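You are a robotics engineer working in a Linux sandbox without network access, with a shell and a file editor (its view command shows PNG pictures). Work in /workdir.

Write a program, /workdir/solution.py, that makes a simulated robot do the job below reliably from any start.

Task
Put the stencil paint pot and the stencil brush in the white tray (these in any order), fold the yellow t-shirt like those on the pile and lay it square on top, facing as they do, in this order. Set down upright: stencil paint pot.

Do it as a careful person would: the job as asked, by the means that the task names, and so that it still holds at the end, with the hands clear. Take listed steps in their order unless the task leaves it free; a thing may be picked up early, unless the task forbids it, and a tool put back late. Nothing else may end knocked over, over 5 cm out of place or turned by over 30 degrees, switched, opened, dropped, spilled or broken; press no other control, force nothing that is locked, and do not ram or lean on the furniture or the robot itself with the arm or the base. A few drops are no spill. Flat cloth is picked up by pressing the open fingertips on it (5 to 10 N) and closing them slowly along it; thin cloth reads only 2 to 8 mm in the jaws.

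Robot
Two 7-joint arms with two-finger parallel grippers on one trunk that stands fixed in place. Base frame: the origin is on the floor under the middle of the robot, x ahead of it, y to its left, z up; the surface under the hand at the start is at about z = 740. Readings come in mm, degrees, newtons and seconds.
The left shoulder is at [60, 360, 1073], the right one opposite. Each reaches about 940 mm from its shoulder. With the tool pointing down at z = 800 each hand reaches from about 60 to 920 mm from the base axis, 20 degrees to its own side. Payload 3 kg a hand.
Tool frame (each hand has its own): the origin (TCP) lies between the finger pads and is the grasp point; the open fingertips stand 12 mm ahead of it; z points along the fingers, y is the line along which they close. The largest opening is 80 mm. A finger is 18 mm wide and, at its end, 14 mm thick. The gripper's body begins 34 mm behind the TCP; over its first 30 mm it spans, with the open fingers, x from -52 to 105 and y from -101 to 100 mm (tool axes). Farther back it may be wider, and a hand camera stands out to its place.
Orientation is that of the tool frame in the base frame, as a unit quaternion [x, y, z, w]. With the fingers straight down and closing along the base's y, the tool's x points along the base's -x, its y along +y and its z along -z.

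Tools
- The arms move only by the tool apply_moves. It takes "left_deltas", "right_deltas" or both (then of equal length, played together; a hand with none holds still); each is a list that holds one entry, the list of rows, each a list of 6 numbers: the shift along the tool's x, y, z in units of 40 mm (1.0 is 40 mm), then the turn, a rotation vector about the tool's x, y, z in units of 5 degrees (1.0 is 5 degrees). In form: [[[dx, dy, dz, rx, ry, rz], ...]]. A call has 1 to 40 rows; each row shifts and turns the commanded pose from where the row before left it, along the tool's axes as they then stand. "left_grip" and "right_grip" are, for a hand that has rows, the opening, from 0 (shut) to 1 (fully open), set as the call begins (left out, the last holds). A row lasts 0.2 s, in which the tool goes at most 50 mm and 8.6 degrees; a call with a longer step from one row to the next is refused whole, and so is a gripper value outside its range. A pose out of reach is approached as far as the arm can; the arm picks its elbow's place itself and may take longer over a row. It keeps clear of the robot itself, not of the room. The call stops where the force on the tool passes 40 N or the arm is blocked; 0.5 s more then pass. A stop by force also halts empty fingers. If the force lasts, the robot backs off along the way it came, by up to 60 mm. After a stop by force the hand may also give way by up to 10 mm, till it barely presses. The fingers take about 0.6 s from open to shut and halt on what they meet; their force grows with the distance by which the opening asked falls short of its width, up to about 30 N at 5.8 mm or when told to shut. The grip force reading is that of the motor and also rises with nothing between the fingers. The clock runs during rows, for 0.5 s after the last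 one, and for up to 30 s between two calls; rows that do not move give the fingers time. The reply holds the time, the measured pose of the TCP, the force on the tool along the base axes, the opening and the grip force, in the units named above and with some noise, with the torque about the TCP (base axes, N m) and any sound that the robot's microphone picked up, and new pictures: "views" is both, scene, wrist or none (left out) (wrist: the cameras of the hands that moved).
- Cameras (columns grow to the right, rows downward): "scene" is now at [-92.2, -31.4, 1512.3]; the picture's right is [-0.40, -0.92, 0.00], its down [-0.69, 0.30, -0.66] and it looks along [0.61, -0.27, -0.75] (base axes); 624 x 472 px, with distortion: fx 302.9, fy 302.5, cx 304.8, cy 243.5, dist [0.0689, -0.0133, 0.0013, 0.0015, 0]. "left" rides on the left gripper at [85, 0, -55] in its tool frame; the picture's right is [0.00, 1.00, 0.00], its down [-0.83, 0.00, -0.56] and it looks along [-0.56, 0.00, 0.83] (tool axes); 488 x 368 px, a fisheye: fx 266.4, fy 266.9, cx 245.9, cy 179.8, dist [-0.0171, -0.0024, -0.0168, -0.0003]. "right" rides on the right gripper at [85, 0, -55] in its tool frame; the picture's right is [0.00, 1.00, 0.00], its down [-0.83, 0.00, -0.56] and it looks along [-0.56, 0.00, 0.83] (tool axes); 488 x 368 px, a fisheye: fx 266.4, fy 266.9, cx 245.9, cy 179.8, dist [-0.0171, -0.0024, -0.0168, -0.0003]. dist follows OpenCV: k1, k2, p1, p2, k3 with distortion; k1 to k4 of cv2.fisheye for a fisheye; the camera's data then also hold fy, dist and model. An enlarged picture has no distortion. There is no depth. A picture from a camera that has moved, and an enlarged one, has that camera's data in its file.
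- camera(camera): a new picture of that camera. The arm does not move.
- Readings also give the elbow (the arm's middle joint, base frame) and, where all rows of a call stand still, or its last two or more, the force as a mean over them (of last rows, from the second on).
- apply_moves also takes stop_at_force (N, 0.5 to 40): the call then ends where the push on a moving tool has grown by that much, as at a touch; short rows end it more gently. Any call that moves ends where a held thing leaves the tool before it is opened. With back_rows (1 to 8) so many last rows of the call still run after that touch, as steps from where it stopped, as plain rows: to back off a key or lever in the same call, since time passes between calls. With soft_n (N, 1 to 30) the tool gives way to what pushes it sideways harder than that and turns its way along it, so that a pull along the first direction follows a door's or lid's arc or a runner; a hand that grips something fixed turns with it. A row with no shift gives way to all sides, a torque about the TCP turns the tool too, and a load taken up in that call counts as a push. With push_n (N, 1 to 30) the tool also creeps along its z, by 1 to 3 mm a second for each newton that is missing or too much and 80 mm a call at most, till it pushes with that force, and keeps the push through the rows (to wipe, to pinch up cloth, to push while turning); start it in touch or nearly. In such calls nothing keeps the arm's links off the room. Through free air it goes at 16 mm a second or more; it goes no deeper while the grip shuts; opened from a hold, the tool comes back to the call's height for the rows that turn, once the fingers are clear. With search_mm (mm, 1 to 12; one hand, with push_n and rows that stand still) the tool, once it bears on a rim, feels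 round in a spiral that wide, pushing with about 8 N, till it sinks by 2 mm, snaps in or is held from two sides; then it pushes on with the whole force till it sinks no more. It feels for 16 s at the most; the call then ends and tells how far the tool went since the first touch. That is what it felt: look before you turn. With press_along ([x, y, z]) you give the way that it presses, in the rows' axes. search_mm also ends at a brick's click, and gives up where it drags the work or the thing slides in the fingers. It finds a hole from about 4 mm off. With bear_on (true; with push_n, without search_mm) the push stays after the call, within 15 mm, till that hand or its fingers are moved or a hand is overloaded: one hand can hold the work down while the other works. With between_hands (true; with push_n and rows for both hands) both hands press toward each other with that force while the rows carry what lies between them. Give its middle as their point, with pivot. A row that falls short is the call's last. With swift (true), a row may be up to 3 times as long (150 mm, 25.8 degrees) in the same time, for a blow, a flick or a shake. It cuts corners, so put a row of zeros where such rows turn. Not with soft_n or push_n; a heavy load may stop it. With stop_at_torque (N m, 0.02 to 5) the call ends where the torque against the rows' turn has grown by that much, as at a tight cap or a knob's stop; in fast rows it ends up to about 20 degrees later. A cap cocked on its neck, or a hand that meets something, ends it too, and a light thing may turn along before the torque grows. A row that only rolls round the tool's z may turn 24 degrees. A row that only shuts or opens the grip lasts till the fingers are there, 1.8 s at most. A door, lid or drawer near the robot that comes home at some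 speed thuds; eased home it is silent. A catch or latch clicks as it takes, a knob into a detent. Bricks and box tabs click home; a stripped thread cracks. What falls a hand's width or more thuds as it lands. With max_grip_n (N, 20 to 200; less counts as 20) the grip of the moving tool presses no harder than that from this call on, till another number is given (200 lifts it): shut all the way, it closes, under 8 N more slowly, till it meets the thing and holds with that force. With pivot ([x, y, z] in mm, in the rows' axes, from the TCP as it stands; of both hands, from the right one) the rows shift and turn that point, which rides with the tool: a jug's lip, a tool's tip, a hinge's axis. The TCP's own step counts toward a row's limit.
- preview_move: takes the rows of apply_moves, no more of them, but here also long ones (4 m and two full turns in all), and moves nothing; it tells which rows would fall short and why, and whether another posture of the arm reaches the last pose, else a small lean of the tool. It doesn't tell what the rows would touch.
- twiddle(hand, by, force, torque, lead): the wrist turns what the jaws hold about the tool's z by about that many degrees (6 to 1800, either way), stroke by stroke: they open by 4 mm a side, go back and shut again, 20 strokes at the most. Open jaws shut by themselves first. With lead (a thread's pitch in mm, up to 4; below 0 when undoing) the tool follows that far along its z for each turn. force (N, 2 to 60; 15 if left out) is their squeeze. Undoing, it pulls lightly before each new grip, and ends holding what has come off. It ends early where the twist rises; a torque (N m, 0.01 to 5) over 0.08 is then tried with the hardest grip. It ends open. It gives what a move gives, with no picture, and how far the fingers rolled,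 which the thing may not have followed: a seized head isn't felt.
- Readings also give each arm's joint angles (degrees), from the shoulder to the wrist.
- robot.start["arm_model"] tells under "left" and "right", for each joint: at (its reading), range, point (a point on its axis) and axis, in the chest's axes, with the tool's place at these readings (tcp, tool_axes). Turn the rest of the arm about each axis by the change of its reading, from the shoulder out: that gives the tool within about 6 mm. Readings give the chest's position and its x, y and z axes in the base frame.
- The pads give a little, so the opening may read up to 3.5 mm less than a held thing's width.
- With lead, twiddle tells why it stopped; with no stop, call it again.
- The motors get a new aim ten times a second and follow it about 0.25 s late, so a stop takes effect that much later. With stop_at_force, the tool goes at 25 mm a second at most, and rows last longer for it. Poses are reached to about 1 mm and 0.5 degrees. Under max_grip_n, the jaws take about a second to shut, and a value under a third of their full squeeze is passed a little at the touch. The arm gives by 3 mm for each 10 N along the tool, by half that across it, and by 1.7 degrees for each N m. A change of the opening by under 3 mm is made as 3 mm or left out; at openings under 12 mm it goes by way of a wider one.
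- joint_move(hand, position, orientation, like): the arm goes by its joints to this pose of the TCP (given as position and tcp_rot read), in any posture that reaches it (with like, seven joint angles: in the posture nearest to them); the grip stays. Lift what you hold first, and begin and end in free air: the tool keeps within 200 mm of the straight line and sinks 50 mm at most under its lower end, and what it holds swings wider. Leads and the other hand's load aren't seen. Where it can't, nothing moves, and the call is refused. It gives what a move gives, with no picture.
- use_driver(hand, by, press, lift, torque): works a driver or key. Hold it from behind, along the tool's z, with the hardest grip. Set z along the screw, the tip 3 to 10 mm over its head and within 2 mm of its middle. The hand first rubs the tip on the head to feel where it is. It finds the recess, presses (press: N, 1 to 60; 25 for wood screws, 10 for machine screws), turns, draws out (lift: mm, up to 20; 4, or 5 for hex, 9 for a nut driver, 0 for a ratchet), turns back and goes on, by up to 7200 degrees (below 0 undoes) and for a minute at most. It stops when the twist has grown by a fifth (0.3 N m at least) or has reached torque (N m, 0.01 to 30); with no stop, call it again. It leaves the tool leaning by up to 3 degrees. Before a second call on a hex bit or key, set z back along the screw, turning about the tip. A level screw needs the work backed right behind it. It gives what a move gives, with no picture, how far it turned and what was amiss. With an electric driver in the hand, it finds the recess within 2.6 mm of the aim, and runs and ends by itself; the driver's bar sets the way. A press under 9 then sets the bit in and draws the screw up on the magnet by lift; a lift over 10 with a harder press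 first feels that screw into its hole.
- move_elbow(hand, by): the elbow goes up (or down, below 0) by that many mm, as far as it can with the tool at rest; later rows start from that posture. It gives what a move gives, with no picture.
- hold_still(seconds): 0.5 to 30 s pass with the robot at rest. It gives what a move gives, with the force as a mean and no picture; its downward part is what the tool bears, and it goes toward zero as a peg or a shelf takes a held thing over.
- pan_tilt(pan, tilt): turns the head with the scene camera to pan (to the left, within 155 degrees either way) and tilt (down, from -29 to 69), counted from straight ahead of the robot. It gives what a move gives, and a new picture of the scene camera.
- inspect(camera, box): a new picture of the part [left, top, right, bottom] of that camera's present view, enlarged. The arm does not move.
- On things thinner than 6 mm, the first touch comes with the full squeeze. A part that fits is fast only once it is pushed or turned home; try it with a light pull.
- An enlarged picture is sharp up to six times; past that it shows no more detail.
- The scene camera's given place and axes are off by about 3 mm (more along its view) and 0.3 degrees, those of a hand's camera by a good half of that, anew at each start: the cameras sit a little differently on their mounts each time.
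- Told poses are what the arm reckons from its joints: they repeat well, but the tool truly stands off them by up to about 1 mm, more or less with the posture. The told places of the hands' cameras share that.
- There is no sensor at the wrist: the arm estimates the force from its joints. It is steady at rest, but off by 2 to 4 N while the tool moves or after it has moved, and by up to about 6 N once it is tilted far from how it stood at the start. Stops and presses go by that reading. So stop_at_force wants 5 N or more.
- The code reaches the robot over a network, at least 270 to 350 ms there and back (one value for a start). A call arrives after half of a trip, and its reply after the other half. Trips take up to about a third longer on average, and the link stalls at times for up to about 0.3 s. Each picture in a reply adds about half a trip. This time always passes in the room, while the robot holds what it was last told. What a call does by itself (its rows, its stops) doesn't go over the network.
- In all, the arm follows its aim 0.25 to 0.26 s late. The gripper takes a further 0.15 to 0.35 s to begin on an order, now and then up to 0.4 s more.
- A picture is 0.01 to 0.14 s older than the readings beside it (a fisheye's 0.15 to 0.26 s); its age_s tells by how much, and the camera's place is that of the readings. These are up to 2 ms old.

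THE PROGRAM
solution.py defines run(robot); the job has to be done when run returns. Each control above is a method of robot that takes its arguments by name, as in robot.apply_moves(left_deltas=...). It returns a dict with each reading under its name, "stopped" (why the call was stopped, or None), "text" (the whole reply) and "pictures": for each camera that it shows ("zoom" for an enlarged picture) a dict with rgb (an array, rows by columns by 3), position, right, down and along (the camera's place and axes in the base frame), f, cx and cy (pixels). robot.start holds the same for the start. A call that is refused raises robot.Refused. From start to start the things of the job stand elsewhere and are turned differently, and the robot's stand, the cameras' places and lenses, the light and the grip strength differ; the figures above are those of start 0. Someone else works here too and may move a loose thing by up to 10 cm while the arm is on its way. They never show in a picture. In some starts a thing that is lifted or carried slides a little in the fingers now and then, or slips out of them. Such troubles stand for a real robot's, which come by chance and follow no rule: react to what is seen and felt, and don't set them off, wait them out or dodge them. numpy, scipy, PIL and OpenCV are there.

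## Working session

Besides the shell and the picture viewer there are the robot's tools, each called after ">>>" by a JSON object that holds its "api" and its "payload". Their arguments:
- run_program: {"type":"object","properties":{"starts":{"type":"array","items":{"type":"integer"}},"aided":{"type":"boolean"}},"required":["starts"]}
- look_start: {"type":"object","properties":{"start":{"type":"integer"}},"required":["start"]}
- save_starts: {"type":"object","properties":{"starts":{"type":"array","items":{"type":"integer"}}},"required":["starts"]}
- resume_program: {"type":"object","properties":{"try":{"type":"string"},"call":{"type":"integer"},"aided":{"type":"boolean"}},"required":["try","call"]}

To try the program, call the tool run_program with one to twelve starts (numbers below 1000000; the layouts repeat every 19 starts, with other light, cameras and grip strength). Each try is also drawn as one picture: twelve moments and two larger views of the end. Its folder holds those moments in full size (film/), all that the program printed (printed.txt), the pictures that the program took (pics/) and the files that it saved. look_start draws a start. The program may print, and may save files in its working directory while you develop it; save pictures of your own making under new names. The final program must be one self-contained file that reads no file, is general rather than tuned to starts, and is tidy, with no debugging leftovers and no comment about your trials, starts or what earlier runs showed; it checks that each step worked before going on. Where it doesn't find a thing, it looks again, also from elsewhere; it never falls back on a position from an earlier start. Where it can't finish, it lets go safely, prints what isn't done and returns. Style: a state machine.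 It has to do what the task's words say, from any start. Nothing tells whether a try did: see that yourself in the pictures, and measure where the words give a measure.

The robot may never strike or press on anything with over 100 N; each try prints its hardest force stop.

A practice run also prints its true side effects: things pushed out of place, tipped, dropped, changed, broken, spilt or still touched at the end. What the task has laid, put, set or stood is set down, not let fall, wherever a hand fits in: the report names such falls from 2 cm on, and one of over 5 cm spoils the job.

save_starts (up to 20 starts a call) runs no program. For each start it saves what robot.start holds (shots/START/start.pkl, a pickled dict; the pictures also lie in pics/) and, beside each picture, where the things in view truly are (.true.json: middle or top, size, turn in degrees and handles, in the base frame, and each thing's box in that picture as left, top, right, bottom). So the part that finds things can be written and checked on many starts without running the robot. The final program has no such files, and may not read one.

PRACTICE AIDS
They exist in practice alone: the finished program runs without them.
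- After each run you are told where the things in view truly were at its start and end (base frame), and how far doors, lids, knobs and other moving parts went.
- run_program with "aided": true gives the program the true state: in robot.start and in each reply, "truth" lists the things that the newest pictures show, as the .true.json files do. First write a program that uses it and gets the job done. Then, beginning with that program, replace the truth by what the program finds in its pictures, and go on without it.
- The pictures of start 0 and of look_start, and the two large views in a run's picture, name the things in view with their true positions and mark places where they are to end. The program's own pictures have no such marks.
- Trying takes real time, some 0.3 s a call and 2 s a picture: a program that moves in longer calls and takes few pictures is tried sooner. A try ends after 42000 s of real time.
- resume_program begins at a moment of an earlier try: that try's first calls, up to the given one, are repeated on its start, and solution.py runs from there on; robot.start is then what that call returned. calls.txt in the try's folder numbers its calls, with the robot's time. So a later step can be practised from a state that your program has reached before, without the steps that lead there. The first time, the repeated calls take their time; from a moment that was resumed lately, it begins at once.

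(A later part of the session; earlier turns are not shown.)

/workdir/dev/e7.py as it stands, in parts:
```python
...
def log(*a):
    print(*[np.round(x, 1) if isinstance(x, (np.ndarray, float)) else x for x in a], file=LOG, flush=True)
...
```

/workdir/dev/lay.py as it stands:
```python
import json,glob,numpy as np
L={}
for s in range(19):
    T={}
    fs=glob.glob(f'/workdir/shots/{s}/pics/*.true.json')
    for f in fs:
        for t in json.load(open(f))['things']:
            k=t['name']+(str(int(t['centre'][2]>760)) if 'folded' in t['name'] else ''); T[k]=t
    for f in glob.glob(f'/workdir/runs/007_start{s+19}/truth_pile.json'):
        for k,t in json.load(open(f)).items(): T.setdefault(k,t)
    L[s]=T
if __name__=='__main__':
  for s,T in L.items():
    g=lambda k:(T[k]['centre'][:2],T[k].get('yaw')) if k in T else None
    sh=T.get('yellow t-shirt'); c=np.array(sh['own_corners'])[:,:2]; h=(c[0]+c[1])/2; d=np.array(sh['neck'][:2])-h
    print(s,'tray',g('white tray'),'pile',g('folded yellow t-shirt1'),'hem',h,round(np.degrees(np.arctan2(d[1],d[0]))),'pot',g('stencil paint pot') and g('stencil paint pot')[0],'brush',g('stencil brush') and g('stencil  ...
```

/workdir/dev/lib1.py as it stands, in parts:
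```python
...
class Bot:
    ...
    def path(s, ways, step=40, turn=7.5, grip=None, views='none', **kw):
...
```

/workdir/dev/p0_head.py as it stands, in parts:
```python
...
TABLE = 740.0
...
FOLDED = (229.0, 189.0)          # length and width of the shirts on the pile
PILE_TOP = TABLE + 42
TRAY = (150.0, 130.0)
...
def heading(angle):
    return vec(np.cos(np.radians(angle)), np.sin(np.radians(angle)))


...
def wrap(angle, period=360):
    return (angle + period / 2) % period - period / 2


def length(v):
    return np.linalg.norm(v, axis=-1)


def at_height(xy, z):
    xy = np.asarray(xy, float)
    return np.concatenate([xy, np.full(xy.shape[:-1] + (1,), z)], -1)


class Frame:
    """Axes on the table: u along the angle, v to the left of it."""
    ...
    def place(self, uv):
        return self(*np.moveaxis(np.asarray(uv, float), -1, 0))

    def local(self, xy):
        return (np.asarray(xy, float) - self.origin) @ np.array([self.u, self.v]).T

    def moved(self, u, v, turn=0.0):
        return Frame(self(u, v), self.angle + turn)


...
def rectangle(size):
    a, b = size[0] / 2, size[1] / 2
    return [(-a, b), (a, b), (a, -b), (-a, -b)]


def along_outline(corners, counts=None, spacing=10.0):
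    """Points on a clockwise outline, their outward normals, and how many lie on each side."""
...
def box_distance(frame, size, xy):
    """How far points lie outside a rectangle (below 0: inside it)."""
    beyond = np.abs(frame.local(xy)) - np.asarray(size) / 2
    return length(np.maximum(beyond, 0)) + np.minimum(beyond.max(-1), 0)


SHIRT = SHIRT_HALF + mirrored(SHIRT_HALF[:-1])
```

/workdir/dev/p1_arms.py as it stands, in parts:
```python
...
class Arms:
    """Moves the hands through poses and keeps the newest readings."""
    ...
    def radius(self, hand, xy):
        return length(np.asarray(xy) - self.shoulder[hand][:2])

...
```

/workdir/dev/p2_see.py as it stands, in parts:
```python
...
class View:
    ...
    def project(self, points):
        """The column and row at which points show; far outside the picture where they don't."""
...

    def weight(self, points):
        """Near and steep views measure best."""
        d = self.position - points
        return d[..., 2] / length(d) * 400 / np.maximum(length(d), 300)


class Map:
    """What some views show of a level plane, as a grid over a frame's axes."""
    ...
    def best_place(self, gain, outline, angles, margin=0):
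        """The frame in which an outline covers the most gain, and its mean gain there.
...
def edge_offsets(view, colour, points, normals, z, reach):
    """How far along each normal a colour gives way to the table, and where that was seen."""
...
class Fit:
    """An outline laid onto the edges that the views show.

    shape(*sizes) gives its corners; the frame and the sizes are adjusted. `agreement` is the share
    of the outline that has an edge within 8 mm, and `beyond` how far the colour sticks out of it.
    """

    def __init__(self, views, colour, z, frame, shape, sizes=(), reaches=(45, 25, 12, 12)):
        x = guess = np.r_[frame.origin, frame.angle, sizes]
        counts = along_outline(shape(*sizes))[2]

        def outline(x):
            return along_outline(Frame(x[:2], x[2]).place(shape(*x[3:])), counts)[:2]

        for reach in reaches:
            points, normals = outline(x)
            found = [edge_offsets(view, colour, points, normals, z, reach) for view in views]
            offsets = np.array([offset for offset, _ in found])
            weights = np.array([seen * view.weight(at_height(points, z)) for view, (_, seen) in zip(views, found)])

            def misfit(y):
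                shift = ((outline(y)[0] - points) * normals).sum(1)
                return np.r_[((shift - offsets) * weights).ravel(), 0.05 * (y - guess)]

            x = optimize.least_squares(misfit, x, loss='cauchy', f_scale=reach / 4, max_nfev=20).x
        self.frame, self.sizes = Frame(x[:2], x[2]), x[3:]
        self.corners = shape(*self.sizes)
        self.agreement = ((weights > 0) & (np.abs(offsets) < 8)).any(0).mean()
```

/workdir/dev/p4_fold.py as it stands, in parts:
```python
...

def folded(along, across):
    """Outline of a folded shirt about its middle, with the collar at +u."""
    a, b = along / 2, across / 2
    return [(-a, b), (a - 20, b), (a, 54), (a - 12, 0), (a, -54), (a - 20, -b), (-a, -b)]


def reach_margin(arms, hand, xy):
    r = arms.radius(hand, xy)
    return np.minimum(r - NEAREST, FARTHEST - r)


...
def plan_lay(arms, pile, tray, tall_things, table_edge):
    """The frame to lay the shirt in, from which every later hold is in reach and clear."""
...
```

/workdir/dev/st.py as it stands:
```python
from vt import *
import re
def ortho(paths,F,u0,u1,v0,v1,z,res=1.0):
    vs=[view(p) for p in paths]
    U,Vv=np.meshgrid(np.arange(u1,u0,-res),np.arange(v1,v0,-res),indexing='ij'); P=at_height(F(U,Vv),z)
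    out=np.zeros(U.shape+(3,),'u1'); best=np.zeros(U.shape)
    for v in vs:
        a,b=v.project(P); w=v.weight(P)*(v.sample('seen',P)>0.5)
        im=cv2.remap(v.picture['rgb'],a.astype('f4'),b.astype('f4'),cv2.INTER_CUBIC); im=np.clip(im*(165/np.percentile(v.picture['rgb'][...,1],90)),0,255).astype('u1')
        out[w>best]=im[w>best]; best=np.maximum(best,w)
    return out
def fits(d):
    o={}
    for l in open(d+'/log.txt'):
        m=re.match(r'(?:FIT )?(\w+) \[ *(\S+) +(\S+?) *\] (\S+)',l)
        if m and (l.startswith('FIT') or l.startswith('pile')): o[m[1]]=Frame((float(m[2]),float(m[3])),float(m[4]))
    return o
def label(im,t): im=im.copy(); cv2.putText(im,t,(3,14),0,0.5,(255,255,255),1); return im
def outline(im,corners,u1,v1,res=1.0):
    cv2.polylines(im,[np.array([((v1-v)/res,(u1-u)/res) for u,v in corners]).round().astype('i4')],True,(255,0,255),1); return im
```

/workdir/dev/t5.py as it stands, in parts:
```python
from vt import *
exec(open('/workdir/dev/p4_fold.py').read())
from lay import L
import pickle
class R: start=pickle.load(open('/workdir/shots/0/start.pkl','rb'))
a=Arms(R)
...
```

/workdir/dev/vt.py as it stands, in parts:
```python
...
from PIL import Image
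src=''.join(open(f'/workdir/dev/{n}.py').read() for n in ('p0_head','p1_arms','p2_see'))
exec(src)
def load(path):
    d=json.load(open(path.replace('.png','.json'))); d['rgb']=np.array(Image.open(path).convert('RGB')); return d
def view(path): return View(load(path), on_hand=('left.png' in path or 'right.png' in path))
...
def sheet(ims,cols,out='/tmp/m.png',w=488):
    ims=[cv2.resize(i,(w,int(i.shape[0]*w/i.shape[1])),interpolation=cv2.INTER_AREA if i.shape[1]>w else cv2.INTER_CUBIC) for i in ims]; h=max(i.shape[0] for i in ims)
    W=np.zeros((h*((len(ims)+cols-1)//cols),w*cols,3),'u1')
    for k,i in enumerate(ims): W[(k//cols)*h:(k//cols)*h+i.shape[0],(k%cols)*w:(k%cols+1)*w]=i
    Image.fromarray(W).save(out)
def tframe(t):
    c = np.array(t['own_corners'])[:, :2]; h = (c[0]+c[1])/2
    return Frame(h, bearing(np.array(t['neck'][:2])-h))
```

View /tmp/m.png

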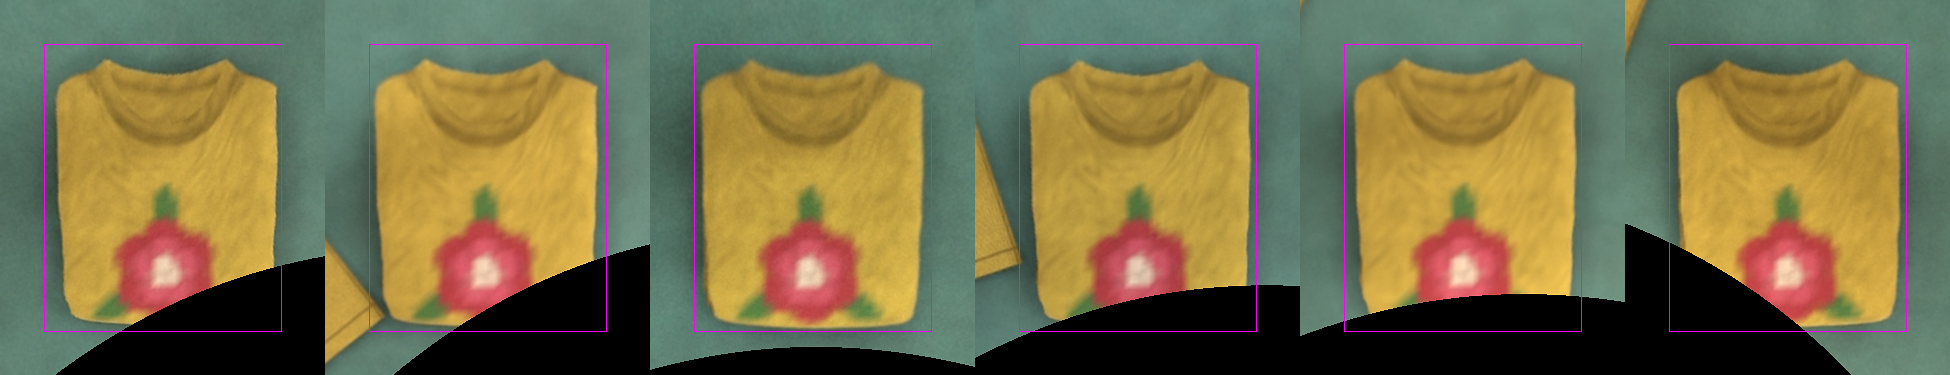

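```bash
cd /workdir/dev; python3 - <<'EOF'
s=open('p2_see.py').read()
s=s.replace('''    def weight(self, points):''','''    def forget(self, outline, z):
        """Leave out what shows within an outline."""
        pixels = np.stack(self.project(at_height(along_outline(outline)[0], z)), -1)
        pixels = pixels[pixels[:, 0] > -999].round().astype('i4')
        if len(pixels) > 2:
            keep = 1 - cv2.dilate(cv2.fillPoly(np.zeros(self.clear.shape, 'f4'), [pixels], 1), np.ones((5, 5)))
            self.masks = {name: mask * keep for name, mask in self.masks.items()}

    def weight(self, points):''')
s=s.replace('''    of the outline that has an edge within 8 mm, and `beyond` how far the colour sticks out of it.
''','''    of the outline that has an edge within 8 mm.
''')
open('p2_see.py','w').write(s)
EOF
cat > p3_find.py <<'EOF'


# ---------------------------------------------------------------- finding things

ROOM = (Frame((0, 0), 0), (150, 1200), (-1150, 700))
PILE_EDGE_Z = PILE_TOP - 14
PILE_PRINT = (-66.0, -3.0)


def folded(along, across):
    """Outline of a folded shirt about its middle, with the collar at +u."""
    a, b = along / 2, across / 2
    return [(-a, b), (a - 24, b), (a, 54), (a - 12, 0), (a, -54), (a - 24, -b), (-a, -b)]


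def middle_of(views, colour, frame, half_size, z):
    """The middle and the area of a colour within a square."""
    plane = Map(views, frame, (-half_size, half_size), (-half_size, half_size), z, cell=2.0)
    share = plane[colour]
    return (share[..., None] * plane.xy).sum((0, 1)) / (share.sum() + 1e-9), share.sum() * plane.cell ** 2


def spot_pile(views):
    """The rough place of the pile, in views from which the loose shirt is left out."""
    plane = Map(views, *ROOM, PILE_EDGE_Z, cell=8.0)
    frame, score = plane.best_place(plane['cloth'] - plane['table'], rectangle(FOLDED), range(-90, 90, 10), margin=2)
    return frame if score > 0.3 else None


def measure_pile(views, rough):
    """The frame of the pile's top shirt, with u toward its collar; the print lies at the other end."""
    flower, area = middle_of(views, 'red', rough, 170, PILE_TOP)
    if area < 2000:
        return None
    plane = Map(views, Frame(flower, 0), (-260, 260), (-260, 260), PILE_EDGE_Z)
    gain = plane['cloth'] - plane['table']
    frames = [Frame(flower, angle).moved(*np.negative(PILE_PRINT)) for angle in range(-180, 180, 6)]
    frame = max(frames, key=lambda f: gain[box_distance(f, FOLDED, plane.xy) < 0].sum())
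    fit = Fit(views, 'cloth', PILE_EDGE_Z, frame, lambda: folded(*FOLDED), reaches=(25, 12, 12))
    return fit.frame if fit.agreement > 0.55 else None
EOF
python3 - <<'EOF'
s=open('/workdir/dev/p4_fold.py').read()
i=s.index('def folded(along'); j=s.index('def reach_margin')
open('/workdir/dev/p4_fold.py','w').write(s[:i]+s[j:])
EOF
sed -i "s/('p0_head','p1_arms','p2_see')/('p0_head','p1_arms','p2_see','p3_find','p4_fold')/" vt.py
cat > /tmp/a.py <<'EOF'
import sys; sys.path.insert(0,'/workdir/dev')
from st import *
for s in range(19,31):
    d=f'/workdir/runs/007_start{s}'; T=json.load(open(d+'/truth_pile.json')); t=T['folded yellow t-shirt1']; Q=Frame(t['centre'][:2],t['yaw']+90)
    S=tframe(T['yellow t-shirt']); t0=time.time()
    vs=[view(d+f'/pics/002_{c}.png') for c in ('scene','left','right')]
    for v in vs: v.forget(S.place(SHIRT),TABLE+2)
    r=spot_pile(vs); t1=time.time()
    out=[s, r and Q.local(r.origin).round(), r and round(wrap(r.angle-Q.angle,180))]
    for p in ('003','004'):
        v=view(d+f'/pics/{p}_right.png'); v.forget(S.place(SHIRT),TABLE+2); m=measure_pile([v],r or Q)
        out+=['|', m and Q.local(m.origin).round(), m and round(m.angle-Q.angle,1)]
    print(*out,'%.1f %.1f'%(t1-t0,time.time()-t1), Q.local(T['folded yellow t-shirt0']['centre'][:2]).round())
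EOF
python3 /tmp/a.py
```

```text
19 [-7.  2.] 2 | None None | [-4. -4.] 1.8 0.1 0.1 [7. 7.]
20 [-9.  5.] -5 | None None | [-4.  3.] 0.2 0.1 0.1 [6. 8.]
21 [-5.  4.] -6 | [-4. -1.] 1.8 | [-4. -1.] 2.3 0.1 0.2 [10.  2.]
22 [-7. -5.] -8 | [ 2. -3.] -1.5 | [ 1. -1.] 0.5 0.1 0.2 [10.  1.]
23 [0. 9.] 3 | [0. 5.] -0.5 | [-1.  4.] 0.3 0.1 0.2 [8. 2.]
24 [-1. -5.] -10 | [-5.  4.] -2.3 | [-5. -3.] 2.1 0.1 0.2 [10. -1.]
25 [-2. -6.] -7 | [ 2. -4.] -0.4 | [ 4. -2.] 0.6 0.1 0.2 [10.  1.]
26 [-6.  2.] 3 | None None | [-9.  5.] -1.1 0.1 0.1 [13.  7.]
27 [-2.  2.] -5 | [-3. -3.] 0.3 | [-4. -3.] 1.6 0.1 0.2 [10. -1.]
28 [-11.  -4.] -4 | [-2. -3.] -0.2 | [-6. -2.] -0.7 0.1 0.2 [6. 2.]
29 [-7. -4.] -2 | None None | [-4. -2.] -0.1 0.1 0.1 [8. 1.]
30 [-3. -1.] 6 | [-6.  2.] -0.2 | [-7.  1.] -0.5 0.1 0.2 [13.  9.]
```

```bash
cd /workdir/dev; cat > /tmp/a.py <<'EOF'
import sys; sys.path.insert(0,'/workdir/dev')
from st import *
pts,nrm,cnt=along_outline(folded(*FOLDED),spacing=22)
R={}
for z in (762,770,778):
  O=[]
  for s in range(19,31):
    d=f'/workdir/runs/007_start{s}'; T=json.load(open(d+'/truth_pile.json')); t=T['folded yellow t-shirt1']; Q=Frame(t['centre'][:2],t['yaw']+90)
    v=view(d+f'/pics/004_right.png'); v.forget(tframe(T['yellow t-shirt']).place(SHIRT),TABLE+2)
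    o,ok=edge_offsets(v,'cloth',Q.place(pts),Frame((0,0),Q.angle).place(nrm),z,20); O.append(np.where(ok,o,np.nan))
    if z==762: print(Q.local(v.position[:2]).round(),round(v.position[2]),end=' ')
  R[z]=np.array(O)
print()
import warnings; warnings.simplefilter('ignore')
for i,p in enumerate(pts): print(p.round(), *['%5.1f±%.1f'%(np.nanmean(R[z][:,i]),np.nanstd(R[z][:,i])) for z in R], np.isfinite(R[770][:,i]).sum())
EOF
python3 /tmp/a.py
```

```text
[-62. -25.] 1036 [-58. -28.] 1035 [-63. -17.] 1035 [-106.   17.] 1035 [-84.  66.] 1035 [-64. -14.] 1034 [-107.   -5.] 1037 [-64.   9.] 1034 [-65.  -5.] 1035 [-54.  36.] 1036 [-54.  36.] 1034 [-64.  14.] 1035 
[-103.   94.] -13.2±1.2 -16.6±1.5 -19.0±2.0 5
[-80.  94.]  -3.4±2.9  -6.2±3.5  -8.8±4.0 9
[-58.  94.]  -2.7±2.6  -5.5±3.2  -8.3±3.7 10
[-35.  94.]  -2.2±2.2  -4.8±2.6  -7.0±3.0 12
[-12.  94.]  -0.2±2.2  -2.6±2.4  -5.1±2.7 12
[11. 94.]  -0.2±2.3  -2.2±2.3  -4.9±2.5 12
[34. 94.]   0.5±2.2  -2.2±2.1  -4.7±2.3 12
[56. 94.]   0.9±2.2  -1.8±1.9  -4.1±2.1 12
[79. 94.]   1.5±2.0  -1.5±1.8  -5.2±2.2 12
[96. 84.]   2.6±2.8  -3.2±2.4  -8.4±1.9 12
[108.  64.]  -1.5±2.6  -6.8±2.0 -12.0±1.9 12
[112.  40.]  -1.2±2.9  -5.8±2.7 -10.3±2.9 12
[106.  14.]  -1.4±2.8  -6.7±2.3 -11.7±2.1 12
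[106. -14.]  -1.9±2.6  -6.5±2.1 -11.6±1.8 12
[112. -40.]  -0.1±2.5  -4.4±2.0  -9.2±2.0 12
[108. -64.]  -3.6±3.4  -9.0±3.1 -14.2±3.2 12
[ 96. -84.]   1.6±3.5  -4.2±3.1  -9.8±2.9 12
[ 79. -94.]   0.2±2.6  -2.7±2.5  -5.7±2.9 12
[ 56. -94.]   0.9±2.8  -2.6±2.5  -5.2±2.7 12
[ 34. -94.]   1.8±2.8  -1.3±2.7  -4.6±2.8 12
[ 11. -94.]   1.2±2.9  -1.8±2.4  -4.8±2.6 12
[-12. -94.]   0.8±2.8  -2.2±2.6  -5.2±2.7 12
[-35. -94.]  -0.8±3.0  -3.7±2.7  -6.3±2.6 12
[-58. -94.]  -0.5±2.7  -3.4±2.6  -6.3±2.7 11
[-80. -94.]  -1.6±2.8  -4.8±2.8  -8.4±3.0 8
[-103.  -94.]  -6.1±3.1 -10.0±3.0 -13.4±2.7 7
[-114.  -83.]  -6.0±2.4 -10.6±4.4 -12.4±2.9 7
[-114.  -59.]  -2.4±2.1  -3.8±1.3  -4.8±0.7 5
[-114.  -35.]  -1.0±1.7  -1.8±1.3  -2.8±1.2 5
[-114.  -12.]  -1.3±1.2  -1.2±1.1  -2.0±0.7 4
[-114.   12.]  -1.3±1.2  -2.3±1.2  -2.3±1.2 3
[-114.   35.]  -2.2±1.2  -3.4±1.4  -3.6±1.2 5
[-114.   59.]  -3.2±2.2  -5.2±2.2  -6.8±1.3 5
[-114.   83.] -12.5±3.5 -16.6±3.6 -18.0±0.0 5
```

```bash
cd /workdir/dev; sed -i 's/^PILE_EDGE_Z = PILE_TOP - 14/PILE_EDGE_Z = PILE_TOP - 20/; s/    return \[(-a, b), (a - 24, b), (a, 54), (a - 12, 0), (a, -54), (a - 24, -b), (-a, -b)\]/    half = [(-a, b - 14), (14 - a, b), (a - 24, b), (a, 54), (a - 12, 0)]\n    return half + mirrored(half[:-1])/' p3_find.py; cat > /tmp/a.py <<'EOF'
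import sys; sys.path.insert(0,'/workdir/dev')
from st import *
ims=[]
for s in (19,20,22,24,27,29):
    d=f'/workdir/runs/007_start{s}'; T=json.load(open(d+'/truth_pile.json')); S=tframe(T['yellow t-shirt']); p=d+'/pics/002_right.png'
    im=ortho([p],S,170,460,-130,130,744,0.8); v=view(p)
    f,A=middle_of([v],'red',S.moved(290,0),80,744); print(S.local(f).round(1),round(A))
    for u in range(200,460,50): cv2.line(im,(0,int((460-u)/0.8)),(12,int((460-u)/0.8)),(255,0,255))
    ims.append(im)
    rgb=np.log(cv2.GaussianBlur(v.picture['rgb'].astype('f4'),(0,0),0.7)+4); tone=np.dstack([rgb[...,0]-rgb[...,1],rgb[...,2]-rgb[...,1],rgb[...,1]]); ref=np.median(tone[v.masks['table']>0],0)
    for uv in ((345,0),(250,0),(200,0),(290,20),(290,0)):
        a,b=v.project(at_height(S(*uv),744)); print('   ',uv,(tone[int(b+.5),int(a+.5)]-ref).round(2),end='')
    print()
sheet(ims,6,w=325)
EOF
python3 /tmp/a.py
```

```text
[264.8  -2. ] 4560
    (345, 0) [ 0.49 -0.67  0.3 ]    (250, 0) [ 1.    0.15 -0.32]    (200, 0) [ 0.49 -0.67  0.23]    (290, 20) [ 1.23  0.1  -0.67]    (290, 0) [ 1.09  0.21 -0.33]
[263.1   0.8] 4309
    (345, 0) [ 0.48 -0.65  0.23]    (250, 0) [ 0.92  0.12 -0.29]    (200, 0) [ 0.49 -0.69  0.15]    (290, 20) [ 1.11  0.01 -0.6 ]    (290, 0) [ 1.09  0.18 -0.43]
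[265.1  -1.4] 4351
    (345, 0) [ 0.48 -0.65  0.29]    (250, 0) [ 0.96  0.13 -0.26]    (200, 0) [ 0.49 -0.68  0.18]    (290, 20) [ 1.15  0.04 -0.58]    (290, 0) [ 1.08  0.19 -0.34]
[262.3  -6.6] 4186
    (345, 0) [ 0.47 -0.62  0.25]    (250, 0) [ 0.82  0.08 -0.04]    (200, 0) [ 0.47 -0.66  0.26]    (290, 20) [ 0.86 -0.23 -0.26]    (290, 0) [ 1.1   0.16 -0.42]
[264.7  -3. ] 4269
    (345, 0) [ 0.47 -0.63  0.25]    (250, 0) [ 0.97  0.15 -0.21]    (200, 0) [ 0.48 -0.67  0.23]    (290, 20) [ 1.06 -0.04 -0.48]    (290, 0) [ 1.07  0.19 -0.32]
[263.7  -3.3] 4441
    (345, 0) [ 0.48 -0.66  0.31]    (250, 0) [ 0.82  0.07 -0.05]    (200, 0) [ 0.49 -0.66  0.27]    (290, 20) [ 1.18  0.08 -0.56]    (290, 0) [ 1.11  0.19 -0.36]
```

View /tmp/m.png

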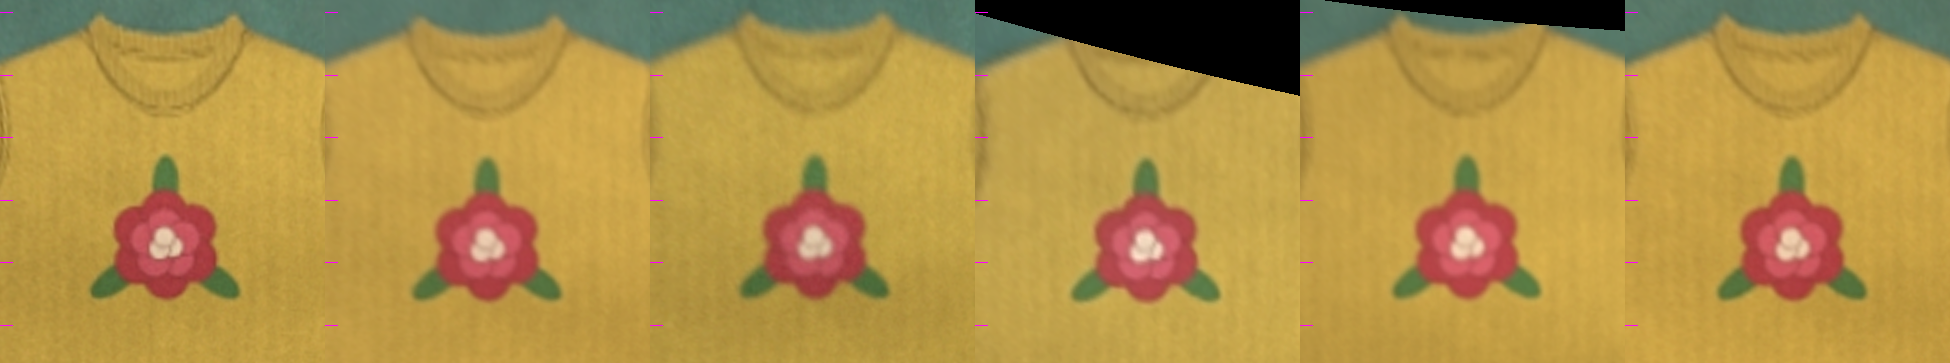

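```bash
cd /workdir/dev; cat > tow0.py <<'EOF'
AXLE = 165.0
def hermite(a, b, k0, k1, n=40):
    t = np.linspace(0, 1, n)[:, None]; d = length(b.origin-a.origin)
    p = (2*t**3-3*t**2+1)*a.origin+(t**3-2*t**2+t)*k0*d*a.u+(3*t**2-2*t**3)*b.origin+(t**3-t**2)*k1*d*b.u
    v = np.gradient(p, axis=0); th = np.degrees(np.unwrap(np.arctan2(v[:, 1], v[:, 0]))); th[0] = a.angle; th[-1] = b.angle
    return p, th
def plan_tow(arms, K, L, Q, tray, mode, R=0):
    """-> back, list of (hand xy, heading)"""
    best = None
    for back in range(0, 241, 40):
      for turn in ((0, 10, 20, 30) if back else (0,)):
        G0 = K.moved(-L/2, 0, turn).moved(-back+L+215-AXLE, 0)
        for dth in ((0,) if mode == 'P' else range(-15, 30, 5) if mode == 'S' else range(-50, 0, 5)):
            tail_p, tail_t = np.zeros((0, 2)), np.zeros(0)
            if mode in 'PS': E = Frame(Q.origin, Q.angle-90+dth).moved(105-AXLE, 0)
            else:
                th = np.linspace(Q.angle-90+dth, Q.angle-180, 12); c = Q(AXLE-105+10, R)
                tail_p = np.array([c+R*heading(t+90) for t in th]+[Q(AXLE-105, 0)]); tail_t = np.r_[th, th[-1]]; E = Frame(tail_p[0], th[0])
            for k0 in (0.6, 1, 1.4):
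              for k1 in (0.6, 1, 1.4):
                p, th = hermite(G0, E, k0, k1); curv = np.abs(np.radians(np.diff(th))/length(np.diff(p, axis=0))).max()
                p = np.r_[p, tail_p[1:]]; th = np.r_[th, tail_t[1:]]; u = heading(th).T; hand = p+AXLE*u; v = u[:, ::-1]*(-1, 1)
                pre = G0(np.linspace(-L-50, AXLE, 8), 0)
                body = np.r_[hand+95*v, p+95*v, pre+95*G0.v]
                r = arms.radius('right', hand).max()
                merit = -max(0, r-800)*0.3-max(0, r-875)*3-curv*8000-0.03*back-0.2*turn+2*min(0, box_distance(tray, TRAY, body).min()-15) \
                    + min(0, box_distance(Q, FOLDED, G0(AXLE, np.array([-92, 0, 92]))).min()-50)+min(0, pre[0, 0]-60-300)-(0.5*(50+dth) if mode == 'T' else 0)
                if best is None or merit > best[0]: best = (merit, back, turn, G0, hand, th, r, 1/curv, dth)
    return best
EOF
cat > /tmp/a.py <<'EOF'
import sys; sys.path.insert(0,'/workdir/dev')
from st import *
from lay import L as LL
import pickle
exec(open('/workdir/dev/tow0.py').read())
class R: start=pickle.load(open('/workdir/shots/0/start.pkl','rb'))
a=Arms(R)
P={12:((708,-666),-77),13:((607,-716),-113),14:((534,-635),-62),15:((689,-690),-73),16:((618,-662),-105),17:((684,-656),-72)}
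ims=[]
for s,T in LL.items():
    t=T['white tray']; tray=Frame(t['centre'][:2],t['yaw']); p=T.get('folded yellow t-shirt1'); Q=Frame(p['centre'][:2],p['yaw']+90) if p else Frame(P[s][0],P[s][1]+90)
    ax = tray.u if tray.u @ heading(70) > 0 else -tray.u; c = tray.origin
    G=plan_lay(a,Q,tray,[(c+38*ax,14),(c-34*ax,21)],255); K=G.moved(448-109-120,10,-2)
    im=np.full((400,260,3),255,'u1'); px=lambda q:np.stack([(400-np.asarray(q)[...,1])/3.5,(1100-np.asarray(q)[...,0])/3.5],-1)[...,::1].round().astype('i4')
    im=np.full((260,400,3),255,'u1')
    for F,sz in ((Q,FOLDED),(tray,TRAY),(K,FOLDED)): cv2.polylines(im,[px(F.place(rectangle(sz)))],True,(0,0,0))
    out=[s,G.angle]
    for mode,Rr,col in (('P',0,(255,0,0)),('S',0,(255,160,0)),('T',20,(0,160,0)),('T',100,(0,0,255))):
        m,back,turn,G0,hand,th,r,rad,dth=plan_tow(a,K,217,Q,tray,mode,Rr); cv2.polylines(im,[px(np.r_[[K(-108,0),G0(-217-50,0)],hand])],False,col)
        out.append(f'| {mode}{Rr} m{m:.0f} b{back} t{turn} r{r:.0f} R{rad:.0f} d{dth}')
    print(*out); cv2.putText(im,str(s),(5,15),0,0.5,(0,0,0)); ims.append(im)
sheet(ims,5,w=400)
EOF
time python3 /tmp/a.py; cat >> lay.py <<'EOF'
for s,(c,y) in {12:((708,-666),-77),13:((607,-716),-113),14:((534,-635),-62),15:((689,-690),-73),16:((618,-662),-105),17:((684,-656),-72)}.items():
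    L[s].setdefault('folded yellow t-shirt1',dict(name='folded yellow t-shirt',centre=[*c,771],yaw=y))
EOF
```

```text
0 -60.0 | P0 m-16 b40 t0 r718 R536 d0 | S0 m-14 b160 t0 r734 R879 d10 | T20 m-39 b40 t20 r790 R423 d-20 | T100 m-60 b40 t30 r851 R403 d-15
1 -55.0 | P0 m-29 b120 t0 r577 R313 d0 | S0 m-25 b160 t0 r562 R440 d10 | T20 m-43 b40 t30 r772 R239 d-45 | T100 m-53 b40 t30 r806 R218 d-35
2 -55.0 | P0 m-20 b40 t0 r665 R433 d0 | S0 m-17 b120 t0 r673 R591 d5 | T20 m-44 b40 t20 r765 R307 d-25 | T100 m-56 b80 t30 r817 R353 d-10
3 -55.0 | P0 m-36 b40 t10 r864 R582 d0 | S0 m-36 b40 t10 r864 R582 d0 | T20 m-207 b40 t30 r918 R400 d-20 | T100 m-404 b40 t30 r976 R352 d-10
4 -55.0 | P0 m-30 b120 t0 r819 R385 d0 | S0 m-16 b120 t0 r803 R701 d-15 | T20 m-28 b40 t20 r803 R362 d-50 | T100 m-38 b80 t30 r825 R362 d-50
5 -55.0 | P0 m-30 b120 t10 r620 R327 d0 | S0 m-18 b120 t0 r639 R556 d15 | T20 m-52 b40 t30 r790 R202 d-40 | T100 m-64 b40 t30 r808 R250 d-5
6 -55.0 | P0 m-27 b40 t10 r823 R490 d0 | S0 m-24 b0 t0 r847 R823 d15 | T20 m-120 b40 t30 r891 R389 d-15 | T100 m-341 b40 t30 r955 R315 d-5
7 -55.0 | P0 m-38 b160 t0 r617 R258 d0 | S0 m-31 b160 t0 r596 R338 d-15 | T20 m-32 b40 t10 r679 R280 d-50 | T100 m-37 b80 t20 r711 R285 d-45
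8 -60.0 | P0 m-14 b120 t0 r697 R808 d0 | S0 m-14 b120 t0 r697 R808 d0 | T20 m-38 b40 t20 r766 R344 d-30 | T100 m-49 b40 t30 r819 R340 d-25
9 -55.0 | P0 m-28 b120 t0 r797 R330 d0 | S0 m-16 b120 t0 r782 R654 d-15 | T20 m-28 b40 t10 r801 R413 d-40 | T100 m-33 b80 t30 r796 R331 d-50
10 -55.0 | P0 m-51 b160 t0 r666 R181 d0 | S0 m-44 b160 t0 r652 R217 d-15 | T20 m-22 b40 t0 r648 R383 d-50 | T100 m-27 b80 t0 r696 R673 d-25
11 -55.0 | P0 m-24 b160 t0 r701 R471 d0 | S0 m-17 b120 t0 r680 R609 d-15 | T20 m-33 b40 t0 r783 R844 d-5 | T100 m-39 b40 t30 r793 R249 d-50
12 -55.0 | P0 m-11 b120 t0 r786 R1102 d0 | S0 m-11 b120 t0 r786 R1102 d0 | T20 m-43 b80 t30 r815 R362 d-35 | T100 m-59 b40 t30 r858 R328 d-30
13 -55.0 | P0 m-23 b0 t0 r682 R352 d0 | S0 m-17 b120 t0 r704 R609 d15 | T20 m-45 b40 t20 r783 R360 d-15 | T100 m-65 b40 t30 r850 R346 d-10
14 -55.0 | P0 m-55 b160 t0 r640 R167 d0 | S0 m-45 b160 t0 r625 R213 d-15 | T20 m-24 b80 t0 r631 R423 d-45 | T100 m-29 b120 t0 r682 R755 d-20
15 -55.0 | P0 m-16 b120 t0 r788 R644 d0 | S0 m-12 b120 t0 r775 R961 d-10 | T20 m-34 b40 t20 r804 R348 d-40 | T100 m-48 b40 t30 r839 R329 d-40
16 -50.0 | P0 m-23 b40 t0 r667 R370 d0 | S0 m-21 b80 t0 r675 R428 d5 | T20 m-44 b40 t20 r786 R277 d-30 | T100 m-59 b40 t20 r826 R337 d-5
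17 -55.0 | P0 m-17 b120 t0 r767 R619 d0 | S0 m-12 b120 t0 r754 R940 d-10 | T20 m-35 b80 t30 r794 R338 d-45 | T100 m-46 b40 t30 r826 R308 d-40
18 -55.0 | P0 m-24 b160 t0 r586 R487 d0 | S0 m-23 b120 t0 r577 R409 d-5 | T20 m-48 b80 t10 r672 R372 d-5 | T100 m-55 b40 t30 r787 R166 d-50
real	0m26.202s
user	0m25.518s
sys	0m0.669s
```

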